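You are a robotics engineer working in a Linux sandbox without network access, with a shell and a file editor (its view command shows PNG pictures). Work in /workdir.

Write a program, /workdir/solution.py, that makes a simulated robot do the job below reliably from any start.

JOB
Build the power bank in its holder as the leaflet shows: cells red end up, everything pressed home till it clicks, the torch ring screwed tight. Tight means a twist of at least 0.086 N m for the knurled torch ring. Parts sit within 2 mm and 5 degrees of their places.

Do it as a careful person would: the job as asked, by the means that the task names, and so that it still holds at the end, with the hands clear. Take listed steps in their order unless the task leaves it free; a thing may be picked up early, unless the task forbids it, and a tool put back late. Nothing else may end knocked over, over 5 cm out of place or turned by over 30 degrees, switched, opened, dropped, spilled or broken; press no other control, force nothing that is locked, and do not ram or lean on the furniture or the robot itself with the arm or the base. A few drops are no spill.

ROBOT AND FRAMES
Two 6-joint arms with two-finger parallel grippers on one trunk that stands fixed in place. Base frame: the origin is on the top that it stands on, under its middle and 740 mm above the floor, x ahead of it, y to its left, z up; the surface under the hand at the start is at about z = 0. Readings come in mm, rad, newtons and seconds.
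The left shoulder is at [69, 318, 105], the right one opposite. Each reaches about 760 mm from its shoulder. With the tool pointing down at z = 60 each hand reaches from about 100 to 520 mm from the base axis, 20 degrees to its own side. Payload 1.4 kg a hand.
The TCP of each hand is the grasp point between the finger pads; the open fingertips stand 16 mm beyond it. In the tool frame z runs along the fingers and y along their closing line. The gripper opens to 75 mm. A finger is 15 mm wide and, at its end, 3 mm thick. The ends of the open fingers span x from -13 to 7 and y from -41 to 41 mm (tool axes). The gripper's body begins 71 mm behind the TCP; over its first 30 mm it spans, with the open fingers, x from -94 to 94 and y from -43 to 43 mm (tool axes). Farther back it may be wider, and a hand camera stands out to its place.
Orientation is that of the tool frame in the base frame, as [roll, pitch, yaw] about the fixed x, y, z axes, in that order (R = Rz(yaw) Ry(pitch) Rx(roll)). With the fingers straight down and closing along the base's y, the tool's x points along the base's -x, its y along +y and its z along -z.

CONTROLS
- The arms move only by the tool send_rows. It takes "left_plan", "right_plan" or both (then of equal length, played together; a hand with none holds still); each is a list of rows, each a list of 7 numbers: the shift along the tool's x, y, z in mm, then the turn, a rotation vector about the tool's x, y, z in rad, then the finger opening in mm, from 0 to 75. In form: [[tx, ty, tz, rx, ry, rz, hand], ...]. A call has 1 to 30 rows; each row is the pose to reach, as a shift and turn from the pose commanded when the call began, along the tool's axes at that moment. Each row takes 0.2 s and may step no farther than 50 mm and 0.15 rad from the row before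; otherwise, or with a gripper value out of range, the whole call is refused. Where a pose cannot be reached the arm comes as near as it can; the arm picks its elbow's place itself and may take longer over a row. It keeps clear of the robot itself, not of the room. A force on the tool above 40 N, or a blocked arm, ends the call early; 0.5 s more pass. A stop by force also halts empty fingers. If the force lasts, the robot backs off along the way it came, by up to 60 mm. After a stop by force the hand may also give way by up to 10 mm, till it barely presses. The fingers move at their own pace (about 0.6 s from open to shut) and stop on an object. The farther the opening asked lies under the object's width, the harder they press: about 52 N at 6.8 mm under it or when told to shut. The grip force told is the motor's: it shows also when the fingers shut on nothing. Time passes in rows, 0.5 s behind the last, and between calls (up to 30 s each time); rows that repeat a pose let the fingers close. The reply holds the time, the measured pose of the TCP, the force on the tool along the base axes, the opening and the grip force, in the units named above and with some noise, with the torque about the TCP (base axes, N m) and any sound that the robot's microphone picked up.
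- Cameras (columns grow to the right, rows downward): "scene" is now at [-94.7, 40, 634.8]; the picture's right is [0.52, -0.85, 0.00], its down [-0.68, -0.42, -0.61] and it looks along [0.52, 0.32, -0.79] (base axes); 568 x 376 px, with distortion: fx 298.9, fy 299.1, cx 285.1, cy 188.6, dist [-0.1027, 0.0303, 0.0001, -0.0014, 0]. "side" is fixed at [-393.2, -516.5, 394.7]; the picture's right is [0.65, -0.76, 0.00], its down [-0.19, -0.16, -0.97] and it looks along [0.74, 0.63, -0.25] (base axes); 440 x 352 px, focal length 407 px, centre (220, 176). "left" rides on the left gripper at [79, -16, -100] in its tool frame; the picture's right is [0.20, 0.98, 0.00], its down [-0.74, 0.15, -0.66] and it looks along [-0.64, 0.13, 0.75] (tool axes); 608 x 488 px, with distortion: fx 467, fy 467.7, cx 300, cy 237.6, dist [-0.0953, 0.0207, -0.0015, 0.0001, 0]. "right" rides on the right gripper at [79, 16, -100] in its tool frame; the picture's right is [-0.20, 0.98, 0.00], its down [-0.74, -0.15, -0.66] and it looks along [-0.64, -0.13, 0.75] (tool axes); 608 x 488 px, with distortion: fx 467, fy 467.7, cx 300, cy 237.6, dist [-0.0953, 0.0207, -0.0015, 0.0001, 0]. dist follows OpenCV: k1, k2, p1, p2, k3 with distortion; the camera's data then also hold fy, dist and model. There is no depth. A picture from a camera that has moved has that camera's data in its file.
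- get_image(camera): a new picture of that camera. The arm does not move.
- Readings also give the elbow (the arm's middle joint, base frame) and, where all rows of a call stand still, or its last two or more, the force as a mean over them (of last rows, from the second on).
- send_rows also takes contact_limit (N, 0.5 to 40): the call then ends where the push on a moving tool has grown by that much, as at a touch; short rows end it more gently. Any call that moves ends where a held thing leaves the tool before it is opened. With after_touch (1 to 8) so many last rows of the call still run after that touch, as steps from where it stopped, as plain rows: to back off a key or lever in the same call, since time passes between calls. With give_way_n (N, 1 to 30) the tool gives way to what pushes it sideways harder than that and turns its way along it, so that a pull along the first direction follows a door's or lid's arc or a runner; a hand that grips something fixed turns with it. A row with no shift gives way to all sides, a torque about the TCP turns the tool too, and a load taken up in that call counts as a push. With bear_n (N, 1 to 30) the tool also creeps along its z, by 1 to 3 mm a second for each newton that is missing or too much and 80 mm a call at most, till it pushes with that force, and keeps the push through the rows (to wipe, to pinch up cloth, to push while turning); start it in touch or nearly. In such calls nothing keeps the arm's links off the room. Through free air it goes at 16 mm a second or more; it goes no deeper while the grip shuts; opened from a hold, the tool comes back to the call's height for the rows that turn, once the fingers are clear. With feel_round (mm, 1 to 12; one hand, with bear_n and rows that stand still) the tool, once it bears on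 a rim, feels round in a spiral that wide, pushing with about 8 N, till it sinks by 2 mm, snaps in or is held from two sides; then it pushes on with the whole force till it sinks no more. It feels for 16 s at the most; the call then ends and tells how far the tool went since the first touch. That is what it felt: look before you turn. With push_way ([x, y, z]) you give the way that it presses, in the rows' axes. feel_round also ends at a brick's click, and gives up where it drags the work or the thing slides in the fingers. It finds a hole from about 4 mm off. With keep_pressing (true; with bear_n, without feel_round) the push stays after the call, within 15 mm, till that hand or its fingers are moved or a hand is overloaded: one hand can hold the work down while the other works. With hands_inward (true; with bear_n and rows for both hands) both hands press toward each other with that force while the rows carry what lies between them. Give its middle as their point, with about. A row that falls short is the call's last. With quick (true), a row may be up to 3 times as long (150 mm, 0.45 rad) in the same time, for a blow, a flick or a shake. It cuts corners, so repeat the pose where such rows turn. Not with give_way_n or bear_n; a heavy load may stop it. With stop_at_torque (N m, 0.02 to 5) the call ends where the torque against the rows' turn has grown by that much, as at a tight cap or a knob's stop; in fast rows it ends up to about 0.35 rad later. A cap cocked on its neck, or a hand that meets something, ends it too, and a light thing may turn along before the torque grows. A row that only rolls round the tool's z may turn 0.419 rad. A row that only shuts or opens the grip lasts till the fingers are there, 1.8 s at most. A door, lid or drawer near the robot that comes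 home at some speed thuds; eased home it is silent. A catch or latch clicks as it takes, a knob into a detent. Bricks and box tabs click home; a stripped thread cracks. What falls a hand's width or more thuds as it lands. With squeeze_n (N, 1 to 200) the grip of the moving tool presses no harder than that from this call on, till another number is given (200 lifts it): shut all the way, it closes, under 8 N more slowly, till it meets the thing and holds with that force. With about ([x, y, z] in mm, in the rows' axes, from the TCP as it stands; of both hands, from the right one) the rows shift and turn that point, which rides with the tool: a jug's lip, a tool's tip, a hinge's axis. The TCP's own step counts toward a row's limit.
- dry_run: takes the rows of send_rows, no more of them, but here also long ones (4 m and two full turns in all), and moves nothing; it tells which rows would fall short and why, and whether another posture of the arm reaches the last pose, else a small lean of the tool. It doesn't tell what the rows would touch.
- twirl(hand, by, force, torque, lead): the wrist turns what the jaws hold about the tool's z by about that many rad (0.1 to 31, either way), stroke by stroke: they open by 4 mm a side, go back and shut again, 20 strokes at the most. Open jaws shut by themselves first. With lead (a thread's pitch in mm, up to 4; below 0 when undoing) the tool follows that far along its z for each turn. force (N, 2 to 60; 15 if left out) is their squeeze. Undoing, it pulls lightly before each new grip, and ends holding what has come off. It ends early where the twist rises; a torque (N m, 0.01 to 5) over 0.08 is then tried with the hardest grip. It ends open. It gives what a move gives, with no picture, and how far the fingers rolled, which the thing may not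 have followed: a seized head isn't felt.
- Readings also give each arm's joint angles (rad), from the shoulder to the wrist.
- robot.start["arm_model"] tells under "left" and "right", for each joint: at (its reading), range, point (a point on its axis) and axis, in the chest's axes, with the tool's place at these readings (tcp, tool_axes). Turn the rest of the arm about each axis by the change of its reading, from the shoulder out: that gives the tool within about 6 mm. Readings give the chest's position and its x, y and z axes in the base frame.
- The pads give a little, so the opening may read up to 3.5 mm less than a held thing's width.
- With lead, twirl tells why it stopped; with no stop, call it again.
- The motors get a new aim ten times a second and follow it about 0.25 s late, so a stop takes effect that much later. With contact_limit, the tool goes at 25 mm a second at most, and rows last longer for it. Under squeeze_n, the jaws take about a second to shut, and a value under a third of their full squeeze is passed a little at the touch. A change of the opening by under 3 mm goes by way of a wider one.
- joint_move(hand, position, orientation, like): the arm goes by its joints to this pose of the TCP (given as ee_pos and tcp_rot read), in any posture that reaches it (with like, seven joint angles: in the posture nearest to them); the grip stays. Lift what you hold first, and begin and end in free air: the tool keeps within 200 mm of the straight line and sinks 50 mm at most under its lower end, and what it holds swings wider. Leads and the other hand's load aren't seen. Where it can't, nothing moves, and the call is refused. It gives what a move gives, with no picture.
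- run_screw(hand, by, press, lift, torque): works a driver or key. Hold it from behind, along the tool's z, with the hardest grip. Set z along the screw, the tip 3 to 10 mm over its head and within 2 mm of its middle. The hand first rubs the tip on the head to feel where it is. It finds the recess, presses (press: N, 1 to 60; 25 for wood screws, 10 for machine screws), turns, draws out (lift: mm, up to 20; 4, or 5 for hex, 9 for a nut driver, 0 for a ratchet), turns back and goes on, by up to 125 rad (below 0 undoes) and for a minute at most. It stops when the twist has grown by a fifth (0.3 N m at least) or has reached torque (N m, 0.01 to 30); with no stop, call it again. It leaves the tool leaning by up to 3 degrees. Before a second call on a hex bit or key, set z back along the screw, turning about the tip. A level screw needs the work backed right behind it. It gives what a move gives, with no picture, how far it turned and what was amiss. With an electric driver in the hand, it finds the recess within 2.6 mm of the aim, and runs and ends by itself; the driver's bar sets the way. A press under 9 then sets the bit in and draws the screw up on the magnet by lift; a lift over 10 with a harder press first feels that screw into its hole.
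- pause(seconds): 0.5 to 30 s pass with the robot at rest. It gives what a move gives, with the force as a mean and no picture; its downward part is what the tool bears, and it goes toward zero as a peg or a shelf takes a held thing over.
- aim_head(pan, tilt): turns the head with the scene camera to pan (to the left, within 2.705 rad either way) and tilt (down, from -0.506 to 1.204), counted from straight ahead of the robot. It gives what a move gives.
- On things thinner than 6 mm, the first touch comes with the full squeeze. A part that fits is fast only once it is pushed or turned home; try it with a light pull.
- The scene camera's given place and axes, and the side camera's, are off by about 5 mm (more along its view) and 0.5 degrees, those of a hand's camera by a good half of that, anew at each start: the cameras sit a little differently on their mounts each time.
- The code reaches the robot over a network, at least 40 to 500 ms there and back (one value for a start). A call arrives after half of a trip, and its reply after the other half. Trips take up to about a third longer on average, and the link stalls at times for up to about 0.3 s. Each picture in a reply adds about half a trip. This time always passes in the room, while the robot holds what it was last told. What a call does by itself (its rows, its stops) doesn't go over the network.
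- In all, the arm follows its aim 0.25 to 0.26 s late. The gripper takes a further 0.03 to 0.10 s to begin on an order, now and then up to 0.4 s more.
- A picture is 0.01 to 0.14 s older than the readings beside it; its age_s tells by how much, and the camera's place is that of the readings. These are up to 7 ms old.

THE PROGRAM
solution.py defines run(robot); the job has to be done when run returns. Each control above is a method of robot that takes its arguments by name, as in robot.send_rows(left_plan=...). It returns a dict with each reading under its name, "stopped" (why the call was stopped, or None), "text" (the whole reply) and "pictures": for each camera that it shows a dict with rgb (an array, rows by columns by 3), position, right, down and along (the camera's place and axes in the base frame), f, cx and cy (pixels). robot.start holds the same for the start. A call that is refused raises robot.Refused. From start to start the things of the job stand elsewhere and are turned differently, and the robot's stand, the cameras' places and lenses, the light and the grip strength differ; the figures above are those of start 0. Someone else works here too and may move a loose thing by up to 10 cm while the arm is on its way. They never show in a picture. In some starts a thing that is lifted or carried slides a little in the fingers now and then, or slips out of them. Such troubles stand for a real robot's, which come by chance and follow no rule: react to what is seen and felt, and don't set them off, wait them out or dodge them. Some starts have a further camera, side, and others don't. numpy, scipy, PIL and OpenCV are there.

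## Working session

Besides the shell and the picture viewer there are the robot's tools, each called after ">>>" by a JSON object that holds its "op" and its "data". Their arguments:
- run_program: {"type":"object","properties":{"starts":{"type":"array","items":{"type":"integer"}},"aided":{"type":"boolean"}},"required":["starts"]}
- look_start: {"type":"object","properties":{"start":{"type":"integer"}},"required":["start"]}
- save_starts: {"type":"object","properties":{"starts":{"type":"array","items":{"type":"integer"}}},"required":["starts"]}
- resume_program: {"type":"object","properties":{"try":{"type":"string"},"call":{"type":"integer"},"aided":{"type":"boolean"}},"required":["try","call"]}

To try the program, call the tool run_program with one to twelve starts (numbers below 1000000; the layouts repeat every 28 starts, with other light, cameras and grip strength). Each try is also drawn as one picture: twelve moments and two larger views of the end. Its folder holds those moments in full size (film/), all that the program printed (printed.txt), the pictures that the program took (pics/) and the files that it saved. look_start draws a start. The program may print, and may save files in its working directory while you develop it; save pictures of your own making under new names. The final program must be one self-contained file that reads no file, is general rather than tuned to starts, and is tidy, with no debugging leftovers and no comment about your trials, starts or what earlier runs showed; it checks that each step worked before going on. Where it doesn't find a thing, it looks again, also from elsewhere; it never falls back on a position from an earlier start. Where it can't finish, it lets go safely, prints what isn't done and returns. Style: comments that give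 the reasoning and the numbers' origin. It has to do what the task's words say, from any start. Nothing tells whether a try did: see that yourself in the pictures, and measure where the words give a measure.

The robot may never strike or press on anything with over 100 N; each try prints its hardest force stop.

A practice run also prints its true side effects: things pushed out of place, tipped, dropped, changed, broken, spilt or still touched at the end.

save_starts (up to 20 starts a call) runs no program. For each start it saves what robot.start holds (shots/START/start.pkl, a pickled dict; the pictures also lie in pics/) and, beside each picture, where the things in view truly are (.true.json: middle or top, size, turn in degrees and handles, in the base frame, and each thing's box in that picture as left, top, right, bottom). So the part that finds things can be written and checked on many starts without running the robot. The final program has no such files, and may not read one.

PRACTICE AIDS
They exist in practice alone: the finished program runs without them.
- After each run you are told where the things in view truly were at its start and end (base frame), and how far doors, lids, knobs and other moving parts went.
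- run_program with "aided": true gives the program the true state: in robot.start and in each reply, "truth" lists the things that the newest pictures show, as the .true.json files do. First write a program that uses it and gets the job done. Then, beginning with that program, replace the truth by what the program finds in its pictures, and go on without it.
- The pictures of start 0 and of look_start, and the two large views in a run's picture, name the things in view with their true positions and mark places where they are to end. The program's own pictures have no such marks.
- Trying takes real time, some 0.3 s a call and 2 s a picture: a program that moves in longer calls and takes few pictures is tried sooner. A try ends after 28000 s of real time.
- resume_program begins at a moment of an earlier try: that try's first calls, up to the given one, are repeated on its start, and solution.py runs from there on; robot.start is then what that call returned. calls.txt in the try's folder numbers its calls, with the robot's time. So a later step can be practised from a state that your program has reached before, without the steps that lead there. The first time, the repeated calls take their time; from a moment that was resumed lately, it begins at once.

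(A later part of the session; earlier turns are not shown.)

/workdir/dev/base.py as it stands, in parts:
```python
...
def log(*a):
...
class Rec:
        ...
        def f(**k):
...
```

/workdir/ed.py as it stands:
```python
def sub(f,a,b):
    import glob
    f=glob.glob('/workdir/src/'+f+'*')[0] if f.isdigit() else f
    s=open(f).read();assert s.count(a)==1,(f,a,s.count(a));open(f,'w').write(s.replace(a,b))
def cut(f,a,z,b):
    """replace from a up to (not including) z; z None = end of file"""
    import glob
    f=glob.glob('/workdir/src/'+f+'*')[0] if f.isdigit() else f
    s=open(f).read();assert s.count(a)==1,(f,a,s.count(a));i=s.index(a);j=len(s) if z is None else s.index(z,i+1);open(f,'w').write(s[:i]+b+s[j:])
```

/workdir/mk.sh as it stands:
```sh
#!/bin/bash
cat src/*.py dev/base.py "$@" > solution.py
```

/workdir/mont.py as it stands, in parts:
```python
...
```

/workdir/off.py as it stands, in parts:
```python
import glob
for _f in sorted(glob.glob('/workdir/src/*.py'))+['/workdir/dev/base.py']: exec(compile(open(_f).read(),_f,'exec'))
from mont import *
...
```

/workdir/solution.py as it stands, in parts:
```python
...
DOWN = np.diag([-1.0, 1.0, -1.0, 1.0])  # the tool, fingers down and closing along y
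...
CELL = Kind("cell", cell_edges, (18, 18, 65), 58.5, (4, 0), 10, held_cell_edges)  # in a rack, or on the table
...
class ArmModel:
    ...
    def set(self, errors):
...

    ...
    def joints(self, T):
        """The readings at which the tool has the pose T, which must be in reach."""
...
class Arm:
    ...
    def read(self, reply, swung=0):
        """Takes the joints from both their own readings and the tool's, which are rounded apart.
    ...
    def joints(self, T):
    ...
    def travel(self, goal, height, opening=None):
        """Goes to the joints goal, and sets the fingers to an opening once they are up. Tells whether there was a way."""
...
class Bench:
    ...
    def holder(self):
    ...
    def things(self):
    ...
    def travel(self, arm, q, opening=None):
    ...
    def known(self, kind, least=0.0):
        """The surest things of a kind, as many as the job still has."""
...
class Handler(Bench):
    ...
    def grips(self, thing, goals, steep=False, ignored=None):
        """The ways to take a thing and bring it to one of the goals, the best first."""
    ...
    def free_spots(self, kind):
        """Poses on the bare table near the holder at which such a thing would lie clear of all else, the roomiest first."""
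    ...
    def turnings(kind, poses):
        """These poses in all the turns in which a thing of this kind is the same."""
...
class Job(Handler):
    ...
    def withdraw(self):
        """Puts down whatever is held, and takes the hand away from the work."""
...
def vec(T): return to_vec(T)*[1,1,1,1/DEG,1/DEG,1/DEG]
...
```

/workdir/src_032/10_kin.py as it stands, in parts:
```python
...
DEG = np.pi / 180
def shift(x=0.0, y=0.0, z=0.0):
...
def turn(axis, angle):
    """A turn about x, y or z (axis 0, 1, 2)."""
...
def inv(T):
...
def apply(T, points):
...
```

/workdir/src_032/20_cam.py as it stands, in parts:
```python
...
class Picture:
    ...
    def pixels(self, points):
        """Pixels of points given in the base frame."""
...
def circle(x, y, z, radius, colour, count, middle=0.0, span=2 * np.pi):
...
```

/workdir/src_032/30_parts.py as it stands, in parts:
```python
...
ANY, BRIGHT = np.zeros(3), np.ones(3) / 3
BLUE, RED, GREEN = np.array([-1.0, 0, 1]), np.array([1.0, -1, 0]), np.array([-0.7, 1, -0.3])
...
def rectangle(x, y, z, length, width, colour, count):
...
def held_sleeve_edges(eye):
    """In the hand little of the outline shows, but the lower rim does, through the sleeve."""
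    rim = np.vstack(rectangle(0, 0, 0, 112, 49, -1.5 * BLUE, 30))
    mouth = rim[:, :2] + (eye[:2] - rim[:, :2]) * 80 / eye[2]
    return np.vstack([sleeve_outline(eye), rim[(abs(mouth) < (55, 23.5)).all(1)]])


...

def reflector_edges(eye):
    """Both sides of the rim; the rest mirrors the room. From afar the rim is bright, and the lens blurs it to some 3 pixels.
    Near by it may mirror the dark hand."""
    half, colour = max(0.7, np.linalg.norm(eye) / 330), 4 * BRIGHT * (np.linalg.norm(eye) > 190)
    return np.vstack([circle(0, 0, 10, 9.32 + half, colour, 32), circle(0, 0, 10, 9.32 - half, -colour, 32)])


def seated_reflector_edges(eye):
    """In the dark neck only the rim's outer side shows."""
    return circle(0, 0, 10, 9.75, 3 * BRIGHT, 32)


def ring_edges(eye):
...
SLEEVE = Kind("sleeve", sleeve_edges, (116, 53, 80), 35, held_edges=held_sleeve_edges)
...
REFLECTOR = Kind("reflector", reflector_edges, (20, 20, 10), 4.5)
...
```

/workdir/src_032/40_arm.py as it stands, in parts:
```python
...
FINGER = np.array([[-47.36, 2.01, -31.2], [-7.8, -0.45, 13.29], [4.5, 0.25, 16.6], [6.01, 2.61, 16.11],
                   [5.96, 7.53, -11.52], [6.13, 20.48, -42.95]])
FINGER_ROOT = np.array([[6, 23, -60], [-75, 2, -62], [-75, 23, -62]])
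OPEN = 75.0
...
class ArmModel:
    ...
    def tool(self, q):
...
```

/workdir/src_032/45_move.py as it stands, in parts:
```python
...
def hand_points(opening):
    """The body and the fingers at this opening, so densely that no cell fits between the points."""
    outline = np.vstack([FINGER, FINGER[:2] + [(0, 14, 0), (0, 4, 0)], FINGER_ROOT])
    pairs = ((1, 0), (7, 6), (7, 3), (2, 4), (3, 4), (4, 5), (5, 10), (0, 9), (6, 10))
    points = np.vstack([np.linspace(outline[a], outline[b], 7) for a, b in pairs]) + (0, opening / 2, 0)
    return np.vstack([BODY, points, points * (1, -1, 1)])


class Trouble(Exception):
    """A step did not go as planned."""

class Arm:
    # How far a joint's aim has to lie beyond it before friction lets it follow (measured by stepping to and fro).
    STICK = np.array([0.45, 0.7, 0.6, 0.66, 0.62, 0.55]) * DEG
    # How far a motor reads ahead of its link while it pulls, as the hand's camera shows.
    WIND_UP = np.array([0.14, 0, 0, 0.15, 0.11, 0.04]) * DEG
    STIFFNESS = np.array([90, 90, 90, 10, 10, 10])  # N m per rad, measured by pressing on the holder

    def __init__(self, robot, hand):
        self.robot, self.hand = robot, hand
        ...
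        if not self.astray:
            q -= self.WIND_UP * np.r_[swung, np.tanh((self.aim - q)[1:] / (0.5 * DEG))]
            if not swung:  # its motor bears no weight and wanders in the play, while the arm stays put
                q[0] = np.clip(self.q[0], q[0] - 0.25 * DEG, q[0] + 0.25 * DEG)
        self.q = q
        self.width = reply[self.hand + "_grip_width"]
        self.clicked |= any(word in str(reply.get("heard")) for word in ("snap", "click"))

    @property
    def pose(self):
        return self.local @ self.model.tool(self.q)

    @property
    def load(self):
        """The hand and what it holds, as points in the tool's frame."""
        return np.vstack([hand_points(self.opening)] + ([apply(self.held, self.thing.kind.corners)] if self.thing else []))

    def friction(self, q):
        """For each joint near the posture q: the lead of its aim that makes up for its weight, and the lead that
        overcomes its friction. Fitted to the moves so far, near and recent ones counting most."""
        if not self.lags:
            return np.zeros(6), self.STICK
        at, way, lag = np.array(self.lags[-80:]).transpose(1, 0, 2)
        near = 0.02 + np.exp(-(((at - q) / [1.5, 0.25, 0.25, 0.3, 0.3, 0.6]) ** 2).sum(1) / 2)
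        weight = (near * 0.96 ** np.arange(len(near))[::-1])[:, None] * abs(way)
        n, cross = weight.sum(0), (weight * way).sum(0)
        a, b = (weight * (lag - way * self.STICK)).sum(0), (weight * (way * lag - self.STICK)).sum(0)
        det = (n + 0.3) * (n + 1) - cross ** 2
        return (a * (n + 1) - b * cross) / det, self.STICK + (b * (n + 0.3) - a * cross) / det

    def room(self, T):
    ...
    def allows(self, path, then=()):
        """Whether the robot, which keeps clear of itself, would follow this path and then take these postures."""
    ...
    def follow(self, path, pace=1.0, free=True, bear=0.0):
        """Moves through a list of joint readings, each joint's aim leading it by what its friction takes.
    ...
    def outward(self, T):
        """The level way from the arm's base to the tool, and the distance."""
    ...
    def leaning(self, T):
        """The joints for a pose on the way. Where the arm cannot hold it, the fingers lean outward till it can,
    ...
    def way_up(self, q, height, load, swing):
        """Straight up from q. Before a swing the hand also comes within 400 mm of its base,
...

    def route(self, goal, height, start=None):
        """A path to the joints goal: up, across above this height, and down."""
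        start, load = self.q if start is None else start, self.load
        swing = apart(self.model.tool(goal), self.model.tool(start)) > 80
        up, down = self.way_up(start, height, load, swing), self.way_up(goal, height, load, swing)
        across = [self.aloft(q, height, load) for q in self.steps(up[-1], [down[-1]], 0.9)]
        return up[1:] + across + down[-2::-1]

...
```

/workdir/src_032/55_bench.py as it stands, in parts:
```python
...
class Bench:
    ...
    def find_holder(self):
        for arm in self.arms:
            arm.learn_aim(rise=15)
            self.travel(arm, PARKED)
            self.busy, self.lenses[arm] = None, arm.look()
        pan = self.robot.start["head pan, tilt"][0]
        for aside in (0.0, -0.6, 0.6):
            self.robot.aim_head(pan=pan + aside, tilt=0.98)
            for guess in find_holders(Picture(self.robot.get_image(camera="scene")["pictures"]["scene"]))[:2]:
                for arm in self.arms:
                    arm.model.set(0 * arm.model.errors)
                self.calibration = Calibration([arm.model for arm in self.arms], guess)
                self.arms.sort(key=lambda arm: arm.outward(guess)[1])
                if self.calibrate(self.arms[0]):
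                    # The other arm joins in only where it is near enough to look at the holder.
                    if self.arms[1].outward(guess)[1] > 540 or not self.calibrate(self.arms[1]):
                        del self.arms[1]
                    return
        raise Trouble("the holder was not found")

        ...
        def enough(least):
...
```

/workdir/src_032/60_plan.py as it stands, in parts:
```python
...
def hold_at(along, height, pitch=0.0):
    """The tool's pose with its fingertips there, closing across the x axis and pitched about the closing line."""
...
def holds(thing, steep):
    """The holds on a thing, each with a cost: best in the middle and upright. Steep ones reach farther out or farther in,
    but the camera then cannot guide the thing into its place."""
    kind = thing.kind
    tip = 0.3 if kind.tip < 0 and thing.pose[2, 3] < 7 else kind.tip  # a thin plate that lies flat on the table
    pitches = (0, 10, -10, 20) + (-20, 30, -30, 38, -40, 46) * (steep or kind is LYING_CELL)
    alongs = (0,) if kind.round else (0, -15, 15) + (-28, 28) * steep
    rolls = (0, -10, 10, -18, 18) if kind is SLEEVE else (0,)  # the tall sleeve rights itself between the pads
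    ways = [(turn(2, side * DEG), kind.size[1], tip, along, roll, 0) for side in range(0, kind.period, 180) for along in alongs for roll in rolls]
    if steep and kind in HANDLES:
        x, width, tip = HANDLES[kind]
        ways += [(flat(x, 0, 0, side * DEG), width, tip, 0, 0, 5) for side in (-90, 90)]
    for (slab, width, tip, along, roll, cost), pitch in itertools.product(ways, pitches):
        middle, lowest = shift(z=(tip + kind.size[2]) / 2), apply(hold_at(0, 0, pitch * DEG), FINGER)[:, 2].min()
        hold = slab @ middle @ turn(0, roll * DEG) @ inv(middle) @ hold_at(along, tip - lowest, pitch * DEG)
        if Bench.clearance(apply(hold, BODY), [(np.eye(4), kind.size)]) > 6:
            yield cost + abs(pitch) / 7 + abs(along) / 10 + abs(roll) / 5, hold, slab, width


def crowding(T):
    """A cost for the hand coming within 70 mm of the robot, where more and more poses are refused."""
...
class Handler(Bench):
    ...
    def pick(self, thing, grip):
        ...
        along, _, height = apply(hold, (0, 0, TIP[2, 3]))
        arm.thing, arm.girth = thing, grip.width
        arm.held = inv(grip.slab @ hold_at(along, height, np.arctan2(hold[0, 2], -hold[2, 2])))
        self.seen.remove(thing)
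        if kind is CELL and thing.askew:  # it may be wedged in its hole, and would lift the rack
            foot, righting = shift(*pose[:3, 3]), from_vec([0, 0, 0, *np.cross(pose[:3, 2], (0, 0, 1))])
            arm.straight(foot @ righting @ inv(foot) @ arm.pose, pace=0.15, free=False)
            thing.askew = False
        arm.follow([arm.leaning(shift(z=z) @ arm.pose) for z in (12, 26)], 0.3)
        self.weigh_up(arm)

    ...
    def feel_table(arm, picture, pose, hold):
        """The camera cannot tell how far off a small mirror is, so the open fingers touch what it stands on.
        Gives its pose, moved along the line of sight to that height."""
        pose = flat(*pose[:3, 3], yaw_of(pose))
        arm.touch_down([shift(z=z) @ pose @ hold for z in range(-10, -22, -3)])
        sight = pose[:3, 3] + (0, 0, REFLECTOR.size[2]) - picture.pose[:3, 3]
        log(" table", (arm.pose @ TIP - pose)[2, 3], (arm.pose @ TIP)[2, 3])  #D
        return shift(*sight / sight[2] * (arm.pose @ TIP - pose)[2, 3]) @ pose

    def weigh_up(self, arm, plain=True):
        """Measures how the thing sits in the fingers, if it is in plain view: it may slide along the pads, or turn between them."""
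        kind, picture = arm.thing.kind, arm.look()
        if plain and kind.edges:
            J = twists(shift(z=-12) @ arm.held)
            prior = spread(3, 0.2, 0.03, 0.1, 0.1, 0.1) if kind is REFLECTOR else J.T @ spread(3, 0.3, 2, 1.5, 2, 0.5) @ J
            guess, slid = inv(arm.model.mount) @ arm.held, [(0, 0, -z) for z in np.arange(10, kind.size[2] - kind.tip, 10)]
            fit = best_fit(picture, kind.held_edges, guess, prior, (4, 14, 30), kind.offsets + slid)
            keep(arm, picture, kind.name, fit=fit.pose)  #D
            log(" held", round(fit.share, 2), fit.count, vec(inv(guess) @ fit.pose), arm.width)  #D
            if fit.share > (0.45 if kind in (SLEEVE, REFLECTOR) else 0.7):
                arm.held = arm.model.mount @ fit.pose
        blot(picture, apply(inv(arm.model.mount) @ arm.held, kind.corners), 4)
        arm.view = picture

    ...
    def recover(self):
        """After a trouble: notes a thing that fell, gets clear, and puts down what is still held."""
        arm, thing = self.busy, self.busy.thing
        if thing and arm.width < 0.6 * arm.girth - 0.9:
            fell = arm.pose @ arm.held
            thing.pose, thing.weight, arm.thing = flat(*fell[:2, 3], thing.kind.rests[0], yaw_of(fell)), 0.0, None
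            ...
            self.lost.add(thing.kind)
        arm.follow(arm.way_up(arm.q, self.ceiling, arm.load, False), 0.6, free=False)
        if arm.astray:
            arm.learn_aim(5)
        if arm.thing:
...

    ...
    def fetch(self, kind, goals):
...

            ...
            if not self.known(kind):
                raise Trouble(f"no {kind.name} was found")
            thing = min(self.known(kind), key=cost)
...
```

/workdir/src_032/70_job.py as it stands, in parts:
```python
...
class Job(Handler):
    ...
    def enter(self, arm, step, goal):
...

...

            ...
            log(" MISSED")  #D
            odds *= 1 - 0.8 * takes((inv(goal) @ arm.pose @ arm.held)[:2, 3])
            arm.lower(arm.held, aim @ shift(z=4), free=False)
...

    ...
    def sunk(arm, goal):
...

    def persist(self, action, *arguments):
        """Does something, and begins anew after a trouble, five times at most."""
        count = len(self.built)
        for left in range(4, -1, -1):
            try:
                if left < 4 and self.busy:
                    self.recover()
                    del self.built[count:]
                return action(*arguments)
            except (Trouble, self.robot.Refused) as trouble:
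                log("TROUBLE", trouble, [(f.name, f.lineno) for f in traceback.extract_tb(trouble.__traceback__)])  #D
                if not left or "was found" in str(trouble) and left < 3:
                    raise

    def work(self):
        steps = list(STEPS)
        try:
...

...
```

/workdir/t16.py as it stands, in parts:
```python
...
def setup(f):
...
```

```bash
cd /workdir; cat > e1.py <<'EOF'
from ed import *
# 1 sleeve
sub('30','rectangle(0, 0, 0, 112, 49, -1.5 * BLUE, 30)','rectangle(0, 0, 0, 112, 49, BRIGHT - 1.5 * BLUE, 30)')
sub('60','''            if fit.share > (0.45 if kind in (SLEEVE, REFLECTOR) else 0.7):
''','''            slight = np.linalg.norm((fit.pose - guess)[:3, 3]) < 2.5
            if fit.share > (0.5 if kind is REFLECTOR or kind is SLEEVE and slight else 0.7):  # these two mirror the room
''')
# 4 reflector
cut('30','def reflector_edges','def seated_reflector_edges','''def reflector_edges(eye):
    """Both sides of the rim; the rest mirrors the room. From afar the rim is bright, and the lens blurs it to some 3 pixels.
    Near by it may mirror the dark hand, and the hole for the lamp shows through it."""
    if np.linalg.norm(eye) > 190:
        half = max(0.7, np.linalg.norm(eye) / 330)
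        return np.vstack([circle(0, 0, 10, 9.32 + half, 4 * BRIGHT, 32), circle(0, 0, 10, 9.32 - half, -4 * BRIGHT, 32)])
    hole = circle(0, 0, 2, 2.9, ANY, 16)
    mouth = hole[:, :2] + (eye[:2] - hole[:, :2]) * 8 / (eye[2] - 2)
    return np.vstack([circle(0, 0, 10, 9.85, ANY, 32), circle(0, 0, 10, 8.8, ANY, 32), hole[np.hypot(*mouth.T) < 8.6]])


''')
# 2 heel
sub('40','''FINGER_ROOT = ''','''HEEL = np.array([-10, 0, 16])  # the corner of its flat end on which it stands when it leans back, found by touching the table
FINGER_ROOT = ''')
sub('45','''    outline = np.vstack([FINGER, FINGER[:2] + [(0, 14, 0), (0, 4, 0)], FINGER_ROOT])
''','''    outline = np.vstack([FINGER[0], HEEL, FINGER[2:], FINGER[0] + (0, 14, 0), HEEL + (0, 3, 0), FINGER_ROOT])
''')
sub('60','''        middle, lowest = shift(z=(tip + kind.size[2]) / 2), apply(hold_at(0, 0, pitch * DEG), FINGER)[:, 2].min()
        hold = slab @ middle @ turn(0, roll * DEG) @ inv(middle) @ hold_at(along, tip - lowest, pitch * DEG)
''','''        # Fingers that lean grip with their lowest corner, so that is what goes to the spot.
        middle, (x, _, z) = shift(z=(tip + kind.size[2]) / 2), min(apply(hold_at(0, 0, pitch * DEG), [HEEL, *FINGER]), key=lambda point: point[2])
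        hold = slab @ middle @ turn(0, roll * DEG) @ inv(middle) @ hold_at(along - x * min(1, abs(pitch) / 30), tip - z, pitch * DEG)
''')
cut('60','''        sight = pose[:3, 3] + (0, 0, REFLECTOR''','''
    def weigh_up''','''        sight = pose[:3, 3] + (0, 0, REFLECTOR.size[2]) - picture.pose[:3, 3]
        log(" table", arm.lowest - pose[2, 3], arm.lowest)  #D
        return shift(*sight / sight[2] * (arm.lowest - pose[2, 3])) @ pose
''')
sub('45','''    def friction(self, q):''','''    @property
    def lowest(self):
        """The height of the lowest of those points."""
        return apply(self.pose, self.load)[:, 2].min()

    def friction(self, q):''')
# 3
sub('70','''            odds *= 1 - 0.8''','''            if kind is REFLECTOR:  # only now that it rests on the neck is it known how low it hangs
                arm.held = inv(arm.pose) @ shift(z=self.sunk(arm, goal)) @ arm.pose @ arm.held
            odds *= 1 - 0.8''')
# 5
sub('45','''    def route(self, goal''','''    def rise(self, height, pace):
        """Goes up till the hand and its load clear this height. Next to the robot it may have to slant outward on the way."""
        T, left = self.model.tool(self.q), height - self.lowest
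        way, rises = self.outward(T)[0], np.linspace(0, left, int(max(left, 0) / 14) + 2)[1:]
        for slant in (0, 0.3, 0.6, 1, 1.6) if left > 1 else ():
            path = [self.leaning(shift(*way * slant * max(0, z - 8)) @ shift(z=z) @ T) for z in rises]
            if self.outward(T)[1] > 250 or self.allows(path):
                return self.follow(path, pace, free=False)

    def route(self, goal''')
sub('60','''        arm.follow([arm.leaning(shift(z=z) @ arm.pose) for z in (12, 26)], 0.3)
''','''        arm.rise(self.ceiling if crowding(arm.pose) else arm.lowest + 26, 0.3)
''')
sub('60','''        arm.follow(arm.way_up(arm.q, self.ceiling, arm.load, False), 0.6, free=False)
''','''        arm.rise(self.ceiling, 0.6)
''')
cut('70','    def persist','    def work(self)','''    def persist(self, action, *arguments):
        """Does something, and begins anew after a trouble, eight times at most. Two searches in vain are enough."""
        count, troubles = len(self.built), []
        while True:
            try:
                if troubles and self.busy:
                    self.recover()
                    del self.built[count:]
                return action(*arguments)
            except (Trouble, self.robot.Refused) as trouble:
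                log("TROUBLE", trouble, [(f.name, f.lineno) for f in traceback.extract_tb(trouble.__traceback__)])  #D
                troubles.append(type(trouble))
                if len(troubles) == 8 or troubles.count(NotFound) == 2:
                    raise

''')
sub('45','''class Arm:''','''class NotFound(Trouble):
    """A thing was sought everywhere in vain."""


class Arm:''')
sub('55','raise Trouble("the holder was not found")','raise NotFound("the holder was not found")')
sub('60','raise Trouble(f"no {kind.name} was found")','raise NotFound(f"no {kind.name} was found")')
EOF
python3 e1.py && cat t16.py
```

```text
from off import *
import sys
def setup(f):
    H,th=pickle.load(open(f,'rb'));b=bench(H,Job);b.seen=[Thing(next(k for k in KINDS if k.name==n),T) for n,T in th]
    if b.arms[1].outward(H)[1]>540: del b.arms[1]
    b.busy=b.arms[0];b.survey=lambda *a:0;b.take_stock();return b
def G(th,g): return f"{g.cost:.0f}{g.arm.hand[0]}"+(f"/p{np.arctan2(g.hold[0,2],-g.hold[2,2])/DEG:.0f}" if g.cost>2 else '')
if __name__=='__main__':
 for f in sys.argv[1:]:
    b=setup(f);o=[];t=time.time()
    for step in STEPS:
        pl=b.places(step);goals=[b.holder@p@shift(z=step.entries[0]-step.seat) for p in pl]
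        op=[(th,b.grips(th,goals)) for th in b.known(step.kind)];op.sort(key=lambda p:p[1][0].cost if p[1] else 50)
        if op:
            th,g=op[0]
            if g: o.append(f"{step.kind.name[:3]}:{G(th,g[0])}")
            else:
                sp=b.free_spots(th.kind);sp=list(itertools.islice((s for s in sp[:150] if any(g.cost<6 for g in b.grips(Thing(th.kind,s),goals,ignored=th))),5 if th.kind.round else 20));g=b.grips(th,b.turnings(th.kind,sp),True)
                o.append(f"{step.kind.name[:3].upper()}({th.pose[0,3]:.0f},{th.pose[1,3]:.0f};{yaw_of(th.pose)/DEG:.0f}) spots {len(sp)} "+(G(th,g[0]) if g else f'NONE rake {b.rake(th)}'))
            b.seen.remove(th)
        else: o.append('MISSING '+step.kind.name)
        b.built.append(Thing(step.kind,pl[0]))
    print(f[-22:-4],vec(b.holder)[:2].round(),round(time.time()-t),' '.join(o))
```

```bash
cd /workdir; cat > e2.py <<'EOF'
from ed import *
cut('45','''    def rise(self''','''    def route(self, goal''','''    def rise(self, height, pace):
        """Goes up till the hand and its load clear this height. Next to the robot it may have to slant outward on the way."""
        T, left = self.model.tool(self.q), height - self.lowest
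        if left > 1:
            way, rises = self.outward(T)[0], np.linspace(0, left, int(left / 14) + 2)[1:]
            for slant in (0, 0.3, 0.6, 1, 1.6, 0):
                path = [self.leaning(shift(*way * slant * max(0, z - 8)) @ shift(z=z) @ T) for z in rises]
                if self.outward(T)[1] > 350 or self.allows(path):
                    break
            self.follow(path, pace, free=False)

''')
EOF
python3 e2.py; grep -H -A1 "left the tool" runs/0[23]*/log.txt | grep -v "^--" | cut -c1-330 | head -40; ls v/things_*.pkl | wc -l; nproc; (python3 t16.py runs/032*/things.pkl 2>&1 | cut -c1-400)
```

```text
runs/023_start0/log.txt:   # 174 send_rows {'stopped': 'stopped in row 7 (left hand): the held thing left the tool; the commanded pose is now the measured one', 'stopped in row 7 (left hand)': 'the held thing left the tool; the commanded pose is now the measured one'}
runs/023_start0/log.txt:TROUBLE the arm was stopped: stopped in row 7 (left hand): the held thing left the tool; the commanded pose is now the measured one 520, in fetch
runs/023_start0/log.txt-    self.pick(thing, grip)
runs/023_start0/log.txt:sol.Trouble: the arm was stopped: stopped in row 7 (left hand): the held thing left the tool; the commanded pose is now the measured one
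runs/023_start0/log.txt-
runs/023_start0/log.txt:sol.Trouble: the arm was stopped: stopped in row 7 (left hand): the held thing left the tool; the commanded pose is now the measured one
runs/023_start0/log.txt-
runs/028_start33/log.txt:   # 808 send_rows {'stopped': 'stopped in row 17 (left hand): the held thing left the tool; the commanded pose is now the measured one', 'stopped in row 17 (left hand)': 'the held thing left the tool; the commanded pose is now the measured one'}
runs/028_start33/log.txt:TROUBLE the arm was stopped: stopped in row 17 (left hand): the held thing left the tool; the commanded pose is now the measured one [('persist', 1929), ('put_in', 1845), ('screw', 1912), ('follow', 803), ('send', 762)]
runs/028_start33/log.txt- surveyed [0]
runs/030_start24/log.txt:   # 133 send_rows {'stopped': 'stopped in row 8 (left hand): the held thing left the tool; the commanded pose is now the measured one', 'stopped in row 8 (left hand)': 'the held thing left the tool; the commanded pose is now the measured one'}
runs/030_start24/log.txt:TROUBLE the arm was stopped: stopped in row 8 (left hand): the held thing left the tool; the commanded pose is now the measured one [('persist', 2015), ('put_in', 1913), ('fetch', 1748), ('make_way', 1716), ('shift_aside', 1682), ('put_down', 1631), ('travel', 1219), ('travel', 944), ('follow', 854), ('s
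runs/030_start24/log.txt- inspect True [ 152.46  518.75    0.2     0.04    0.06 -175.93] moved [ 0.8  -1.23  1.54] things 20
runs/030_start24/log.txt:   # 247 send_rows {'stopped': 'stopped in row 7 (left hand): the held thing left the tool; the commanded pose is now the measured one', 'stopped in row 7 (left hand)': 'the held thing left the tool; the commanded pose is now the measured one'}
runs/030_start24/log.txt:TROUBLE the arm was stopped: stopped in row 7 (left hand): the held thing left the tool; the commanded pose is now the measured one [('persist', 2015), ('put_in', 1913), ('fetch', 1744), ('take', 1668), ('pick', 1580), ('follow', 854), ('send', 813)]
runs/030_start24/log.txt- inspect True [446.98 441.37   0.48  -0.3    0.62  -0.02] moved [-3.78  3.37 -2.77] things 16
runs/030_start38/log.txt:   # 310 send_rows {'stopped': 'stopped in row 7 (left hand): the held thing left the tool; the commanded pose is now the measured one', 'stopped in row 7 (left hand)': 'the held thing left the tool; the commanded pose is now the measured one'}
runs/030_start38/log.txt:TROUBLE the arm was stopped: stopped in row 7 (left hand): the held thing left the tool; the commanded pose is now the measured one [('persist', 2015), ('put_in', 1913), ('fetch', 1744), ('take', 1668), ('pick', 1580), ('follow', 854), ('send', 813)]
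runs/030_start38/log.txt- inspect True [414.15 105.76   1.4   -1.07  -0.16  -0.01] moved [1.65 0.01 0.37] things 12
runs/032_start24/log.txt:   # 182 send_rows {'stopped': 'stopped in row 7 (left hand): the held thing left the tool; the commanded pose is now the measured one', 'stopped in row 7 (left hand)': 'the held thing left the tool; the commanded pose is now the measured one'}
runs/032_start24/log.txt:TROUBLE the arm was stopped: stopped in row 7 (left hand): the held thing left the tool; the commanded pose is now the measured one [('persist', 2153), ('put_in', 2050), ('fetch', 1874), ('take', 1791), ('pick', 1706), ('follow', 852), ('send', 811)]
runs/032_start24/log.txt-  examine 1 1 [239.71 412.39   9.  ]
runs/032_start38/log.txt:   # 548 send_rows {'stopped': 'stopped in row 7 (left hand): the held thing left the tool; the commanded pose is now the measured one', 'stopped in row 7 (left hand)': 'the held thing left the tool; the commanded pose is now the measured one'}
runs/032_start38/log.txt:TROUBLE the arm was stopped: stopped in row 7 (left hand): the held thing left the tool; the commanded pose is now the measured one [('persist', 2153), ('put_in', 2050), ('fetch', 1874), ('take', 1791), ('pick', 1706), ('follow', 852), ('send', 811)]
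runs/032_start38/log.txt- inspect True [204.4  426.51  -0.64   0.39   0.41  -0.61] moved [-0.77  1.36 -0.64] things 5
6
2
/032_start0/things [315. 329.] 13 blu:1l gre:14l/p-10 cel:0l cel:0l cel:0l cel:0l cel:0l cel:0l cel:0l cel:0l cel:0l cel:1l ora:0l red:9l/p0 boa:0l sle:2l/p0 cov:2l ref:11l/p-10 tor:1l
 rake grey cell spacer [ 132.77  520.99   28.31   56.32 -166.96    1.97] [-56.38 -20.52]
032_start24/things [315. 431.] 18 blu:0l GRE(153,522;5) spots 20 NONE rake True cel:0l cel:0l cel:0l cel:0l cel:0l cel:0l cel:0l cel:1l cel:3l/p20 cel:4l/p-10 ora:0l red:4l/p10 boa:0l sle:2l COV(602,82;123) spots 20 6l/p38 ref:7l/p0 tor:2l
032_start38/things [314. 331.] 17 blu:0l gre:2l cel:0l cel:0l cel:0l cel:0l cel:0l cel:0l cel:0l cel:0l cel:0l cel:1l ora:0l red:2l boa:0l SLE(585,20;122) spots 20 7l/p46 cov:5l/p10 ref:9l/p0 tor:2l
```

```bash
cd /workdir; sed -i "s#glob.glob('/workdir/src/\*.py')#glob.glob('/workdir/'+__import__('os').environ.get('SRC','src')+'/*.py')#" off.py; (SRC=src_032 python3 t16.py runs/032*/things.pkl runs/030*/things.pkl 2>&1 | sed 's/cel:0l //g' | cut -c1-400) & (python3 t16.py runs/030*/things.pkl 2>&1 | sed 's/cel:0l //g' | cut -c1-400 > v/o.txt); wait; cat v/o.txt; grep -A14 "=== grey" runs/032_start24/log.txt | cut -c1-200; grep "^blue(" runs/032_start24/log.txt
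```

```text
/032_start0/things [315. 329.] 10 blu:1l gre:14l/p-10 cel:1l ora:0l red:9l/p0 boa:0l sle:2l/p0 cov:2l ref:11l/p-10 tor:1l
 rake grey cell spacer [ 132.77  520.99   28.31   56.32 -166.96    1.97] [-56.38 -20.52]
032_start24/things [315. 431.] 16 blu:0l GRE(153,522;5) spots 20 NONE rake True cel:1l cel:3l/p20 cel:5l/p-10 ora:0l red:4l/p10 boa:0l sle:2l COV(602,82;123) spots 20 6l/p38 ref:7l/p0 tor:2l
032_start38/things [314. 331.] 17 blu:0l gre:2l cel:1l ora:0l red:2l boa:0l SLE(585,20;122) spots 20 6l/p38 cov:5l/p10 ref:9l/p0 tor:2l
 rake grey cell spacer [ 131.75  520.46   28.38   56.6  -166.86    1.98] [-56.38 -20.52]
030_start24/things [315. 430.] 16 blu:2l GRE(152,522;4) spots 20 NONE rake True cel:1l cel:3l/p20 cel:4l/p-10 ora:0l red:2l/p10 boa:0l sle:2l COV(603,84;123) spots 20 6l/p38 ref:7l/p0 tor:2l
030_start35/things [316. 331.] 11 blu:7l/p0 gre:0l cel:4l/p0 ora:1l red:2l/p10 boa:12l/p-10 sle:3l/p0 cov:1l ref:1l tor:1l
030_start38/things [315. 331.] 16 blu:0l gre:1l cel:1l ora:0l red:2l boa:0l SLE(586,19;122) spots 20 6l/p38 cov:7l/p10 ref:9l/p0 tor:2l
 rake grey cell spacer [ 131.75  520.46   28.38   56.6  -166.86    1.98] [-56.38 -20.52]
030_start24/things [315. 430.] 16 blu:2l GRE(152,522;4) spots 20 NONE rake True cel:1l cel:3l/p20 cel:4l/p-10 ora:0l red:2l/p10 boa:0l sle:2l COV(603,84;123) spots 20 6l/p38 ref:7l/p0 tor:2l
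030_start35/things [316. 331.] 11 blu:7l/p0 gre:0l cel:4l/p0 ora:1l red:2l/p10 boa:11l/p-10 sle:3l/p0 cov:1l ref:1l tor:1l
030_start38/things [315. 331.] 17 blu:0l gre:1l cel:1l ora:0l red:2l boa:0l SLE(586,19;122) spots 20 7l/p46 cov:7l/p10 ref:9l/p0 tor:2l
=== grey cell spacer t 177.7 call 119
 inspect True [153.34 520.33   0.3   -0.43   0.42   5.24] moved [ 0.4  -1.65 -0.94] things 20
 make way grey cell spacer
 inspect True [189.63 533.16   8.84  -3.89   5.19 135.13] moved [-0.   -0.16  1.02] things 20
 grip 5.1 left [-28.     0.     2.28   0.   -10.     0.  ] 52.0 q [ 58.49   6.27  29.23 -31.8    4.53  75.86]
 close 0.62 68 [-0.28 -0.24 -0.84  0.28 -1.48 -0.27]
 lined 0 [-0.22  1.12  0.1 ]
 at [ 0.69  0.37 -0.85 -0.23  0.36  0.15]
 held 0.58 47 [ 1.19 -0.16 -0.12 -0.57 -0.11 -0.18] 34.7
 held 0.67 54 [ 1.01 -0.23  0.02 -0.54 -0.23 -0.17] 34.7
  down [ 0.09 -0.91  0.73]
  down [1.19 1.54 2.89]
  down [1.36 1.34 5.59]
 put down [ 2.21 -1.96  0.24 -0.56 -0.7   0.13] [275.26 590.42   0.     0.     0.    90.  ] []
 inspect True [151.72 519.91   0.37   0.25   0.1    4.2 ] moved [-0.52 -0.41  0.25] things 20
blue(373,598,15;90) oran(413,305,-2;102) red (447,592,12;86) boar(191,533,10;135) slee(432,118,4;61) grey(153,522,1;5) cove(602,82,-1;123) rack(324,201,-5;93) rack(250,335,-0;94) cell(245,417,5;-0) cell(247,378,6;-0) cell(451,438,4;0) cell(327,120,5;0) cell(326,160,2;-0) cell(127,203,4;-0) cell(323,198,6;-0) cell(536,236,6;-0) cell(254,296,6;-0) cell(250,338,6;0) torc(521,381,-2;0) refl(168,349,-1;0)
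```

```bash
cd /workdir; cat > dev/fulldrop.py <<'EOF'
class DropJob(Job):
    dropped=set();cycle_only=False
    def fetch(self,kind,goals):
        grip=super().fetch(kind,goals);arm=grip.arm
        if kind not in self.dropped and kind is not CELL:
            self.dropped.add(kind);log('DROP',vec(arm.pose@arm.held)[:3])
            arm.grip(arm.girth+6);arm.rise(max(arm.lowest+8,kind.size[2]+15),0.5);arm.grip(0);raise Trouble('dropped')
        return grip
    def put_in(self,step):
        if not self.cycle_only: return super().put_in(step)
        if step.kind is not CELL:
            self.fetch(step.kind,[self.holder@p for p in self.turnings(step.kind,[shift(z=step.entries[0])])]);self.recover()
    def persist(self,action,*a):
        try: super().persist(action,*a)
        except (Trouble,self.robot.Refused):
            if action!=self.put_in: raise
            log('TROUBLE: GAVE UP');self.cycle_only=True;self.screw=lambda *a:0;self.withdraw()
def main(robot):
    DropJob(robot).work()
EOF
./mk.sh dev/fulldrop.py; python3 -c "import ast;ast.parse(open('solution.py').read())"; cat > t49.py <<'EOF'
from t16 import *
b=setup('runs/032_start38/things.pkl');arm=b.arms[0]
th=b.known(REFLECTOR)[0];print(vec(th.pose))
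for g in b.grips(th,b.turnings(REFLECTOR,b.free_spots(REFLECTOR)[:5]),True)[:3]: print(g.cost,vec(g.hold@shift(z=16.6)@DOWN))
arm.travel(arm.joints(th.pose@turn(2,g.yaw)@g.hold),95);print(arm.lowest);arm.rise(arm.lowest+26,.3);print(arm.lowest);arm.rise(120,.6);print(arm.lowest);arm.rise(100,.6);b.recover()
print(reflector_edges(np.array([80,16,120.])).shape,reflector_edges(np.array([130,16,50.])).shape,REFLECTOR.template.shape)
EOF
python3 t49.py
```

```text
[108.4  202.88  -0.91  -0.09  -0.25   0.  ]
8.063562361859459 [0.  0.  4.5 0.  0.  0. ]
8.092716212949085 [0.  0.  4.5 0.  0.  0. ]
8.536820901864958 [0.  0.  4.5 0.  0.  0. ]
2.153606150928457
30.381435961165916
118.35520484480965
(80, 12) (64, 12) (64, 12)
```

>>> {"op": "run_program", "data": {"starts": [38,44,54], "aided": true}}

```text
start 38: the program ran to its end; ended at 1747 s after 1945 calls; force stops 0; side effects: none; picture: runs/033_start38/film.png
truly, at the start (base frame, mm): blue contact plate middle [329.0, 591.0, 13.0], turned -91.0 degrees; red contact plate middle [403.0, 587.0, 13.0], turned -95.0 degrees; torch reflector middle [110.0, 202.0, 5.0], turned -51.0 degrees; grey cell spacer middle [210.0, 280.0, 5.0], turned 105.0 degrees; lithium cell middle [255.0, 146.0, 37.0], turned -88.0 degrees; lithium cell middle [256.0, 106.0, 37.0], turned -41.0 degrees; lithium cell middle [257.0, 66.0, 37.0], turned 6.0 degrees; lithium cell middle [162.0, 58.0, 33.0], turned -177.0 degrees; lithium cell middle [177.0, 99.0, 33.0], turned 98.0 degrees; lithium cell middle [307.0, 217.0, 33.0], turned -58.0 degrees; lithium cell middle [414.0, 106.0, 33.0], turned -98.0 degrees; lithium cell middle [319.0, 84.0, 37.0], turned 101.0 degrees; lithium cell middle [321.0, 44.0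, 37.0], turned 148.0 degrees; lithium cell middle [323.0, 4.0, 37.0], turned -165.0 degrees; orange cell spacer middle [431.0, 10.0, 8.0], turned 41.0 degrees; power bank board middle [188.0, 563.0, 7.0], turned -101.0 degrees
truly, at the end (base frame, mm): blue contact plate middle [315.0, 331.0, 12.0], turned -90.0 degrees; red contact plate middle [316.0, 330.0, 81.0], turned -91.0 degrees; torch reflector middle [110.0, 202.0, 5.0], turned -51.0 degrees; grey cell spacer middle [315.0, 330.0, 18.0], turned -90.0 degrees; lithium cell middle [326.0, 351.0, 45.0], turned 62.0 degrees; lithium cell middle [326.0, 330.0, 45.0], turned 109.0 degrees; lithium cell middle [326.0, 288.0, 45.0], turned 141.0 degrees; lithium cell middle [305.0, 351.0, 45.0], turned -12.0 degrees; lithium cell middle [305.0, 372.0, 45.0], turned -98.0 degrees; lithium cell middle [326.0, 372.0, 45.0], turned 47.0 degrees; lithium cell middle [305.0, 309.0, 45.0], turned -82.0 degrees; lithium cell middle [326.0, 309.0, 45.0], turned -168.0 degrees; lithium cell middle [305.0, 330.0, 45.0], turned -167.0 degrees; lithium cell middle [305.0, 288.0, 45.0], turned -134.0 degrees; orange cell spacer middle [315.0, 330.0, 78.0], turned -91.0 degrees; blue metal sleeve middle [315.0, 330.0, 53.0], turned -90.0 degrees
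    DropJob(robot).work()
    ~~~~~~~~~~~~~~~~~~~^^
  File "solution.py", line 2197, in work
    log("===", steps[0].kind.name, "t", self.busy.reply["clock"], "call", self.robot.n)  #D
                                        ^^^^^^^^^^^^^^^
AttributeError: 'NoneType' object has no attribute 'reply'

start 44: the program ran to its end; ended at 2872 s after 1416 calls; force stops 0; side effects: none; picture: runs/033_start44/film.png
truly, at the start (base frame, mm): blue contact plate middle [270.0, 548.0, 13.0], turned -73.0 degrees; red contact plate middle [341.0, 567.0, 13.0], turned -77.0 degrees; torch reflector middle [171.0, -20.0, 5.0], turned -139.0 degrees; grey cell spacer middle [112.0, 477.0, 5.0], turned 76.0 degrees; lithium cell middle [171.0, 207.0, 37.0], turned -89.0 degrees; lithium cell middle [172.0, 167.0, 37.0], turned -42.0 degrees; lithium cell middle [-12.0, 219.0, 33.0], turned 110.0 degrees; lithium cell middle [28.0, 120.0, 33.0], turned -179.0 degrees; lithium cell middle [73.0, 81.0, 33.0], turned -113.0 degrees; lithium cell middle [434.0, 346.0, 33.0], turned 32.0 degrees; lithium cell middle [255.0, 107.0, 37.0], turned 44.0 degrees; lithium cell middle [250.0, 67.0, 37.0], turned 91.0 degrees; lithium cell middle [246.0, 27.0, 37.0], turned 138.0 degrees; lithium cell middle [471.0, 78.0, 33.0], turned 37.0 degrees; orange cell spacer middle [337.0, 195.0, 8.0], turned -97.0 degrees; power bank board middle [451.0, 661.0, 8.0], turned -43.0 degrees
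truly, at the end (base frame, mm): blue contact plate middle [215.0, 330.0, 12.0], turned -90.0 degrees; red contact plate middle [341.0, 567.0, 13.0], turned -77.0 degrees; torch reflector middle [171.0, -20.0, 5.0], turned -139.0 degrees; grey cell spacer middle [203.0, 330.0, 35.0], turned 97.0 degrees; lithium cell middle [224.0, 379.0, 46.0], turned 104.0 degrees; lithium cell middle [226.0, 374.0, 27.0], turned 119.0 degrees; lithium cell middle [330.0, 310.0, 15.0], turned -72.0 degrees; lithium cell middle [265.0, 447.0, 9.0], turned -104.0 degrees; lithium cell middle [301.0, 325.0, 33.0], turned 129.0 degrees; lithium cell middle [230.0, 333.0, 27.0], turned 78.0 degrees; lithium cell middle [229.0, 353.0, 27.0], turned -93.0 degrees; lithium cell middle [233.0, 312.0, 28.0], turned -86.0 degrees; lithium cell middle [236.0, 292.0, 28.0], turned 91.0 degrees; lithium cell middle [228.0, 334.0, 45.0], turned 155.0 degrees; orange cell spacer middle [337.0, 195.0, 8.0], turned -97.0 degrees; power bank board middle [451.0, 661.0, 8.0], turned -43.0 degrees
    DropJob(robot).work()
    ~~~~~~~~~~~~~~~~~~~^^
  File "solution.py", line 2197, in work
    log("===", steps[0].kind.name, "t", self.busy.reply["clock"], "call", self.robot.n)  #D
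                                        ^^^^^^^^^^^^^^^
AttributeError: 'NoneType' object has no attribute 'reply'

start 54: the program ran to its end; ended at 289 s after 146 calls; force stops 0; side effects: none; picture: runs/033_start54/film.png
truly, at the start (base frame, mm): blue contact plate middle [313.0, 668.0, 13.0], turned -58.0 degrees; red contact plate middle [377.0, 705.0, 13.0], turned -62.0 degrees; torch reflector middle [589.0, 233.0, 5.0], turned -20.0 degrees; grey cell spacer middle [106.0, 644.0, 5.0], turned -1.0 degrees; lithium cell middle [198.0, 375.0, 37.0], turned -89.0 degrees; lithium cell middle [199.0, 335.0, 37.0], turned -42.0 degrees; lithium cell middle [200.0, 295.0, 37.0], turned 5.0 degrees; lithium cell middle [201.0, 255.0, 37.0], turned 52.0 degrees; lithium cell middle [134.0, 208.0, 33.0], turned 62.0 degrees; lithium cell middle [417.0, 356.0, 33.0], turned -92.0 degrees; lithium cell middle [285.0, 268.0, 37.0], turned 40.0 degrees; lithium cell middle [278.0, 229.0, 37.0], turned 87.0 degrees; lithium cell middle [271.0, 189.0, 37.0], turned 134.0 degrees; lithium cell middle [288.0, 132.0, 33.0], turned -144.0 degrees; orange cell spacer middle [406.0, 242.0, 8.0], turned 156.0 degrees; power bank board middle [471.0, 738.0, 13.0], turned -80.0 degrees
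truly, at the end (base frame, mm): blue contact plate middle [341.0, 685.0, 10.0], turned -59.0 degrees; red contact plate middle [378.0, 705.0, 13.0], turned -62.0 degrees; torch reflector middle [589.0, 233.0, 5.0], turned -20.0 degrees; grey cell spacer middle [106.0, 644.0, 5.0], turned -1.0 degrees; lithium cell middle [198.0, 375.0, 37.0], turned -89.0 degrees; lithium cell middle [199.0, 335.0, 37.0], turned -42.0 degrees; lithium cell middle [200.0, 295.0, 37.0], turned 5.0 degrees; lithium cell middle [201.0, 255.0, 37.0], turned 52.0 degrees; lithium cell middle [134.0, 208.0, 33.0], turned 62.0 degrees; lithium cell middle [417.0, 356.0, 33.0], turned -92.0 degrees; lithium cell middle [285.0, 268.0, 37.0], turned 40.0 degrees; lithium cell middle [278.0, 229.0, 37.0], turned 87.0 degrees; lithium cell middle [271.0, 189.0, 37.0], turned 134.0 degrees; lithium cell middle [288.0, 132.0, 33.0], turned -144.0 degrees; orange cell spacer middle [406.0, 242.0, 8.0], turned 156.0 degrees; power bank board middle [472.0, 739.0, 13.0], turned -80.0 degrees
    DropJob(robot).work()
    ~~~~~~~~~~~~~~~~~~~^^
  File "solution.py", line 2197, in work
    log("===", steps[0].kind.name, "t", self.busy.reply["clock"], "call", self.robot.n)  #D
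                                        ^^^^^^^^^^^^^^^
AttributeError: 'NoneType' object has no attribute 'reply'
```

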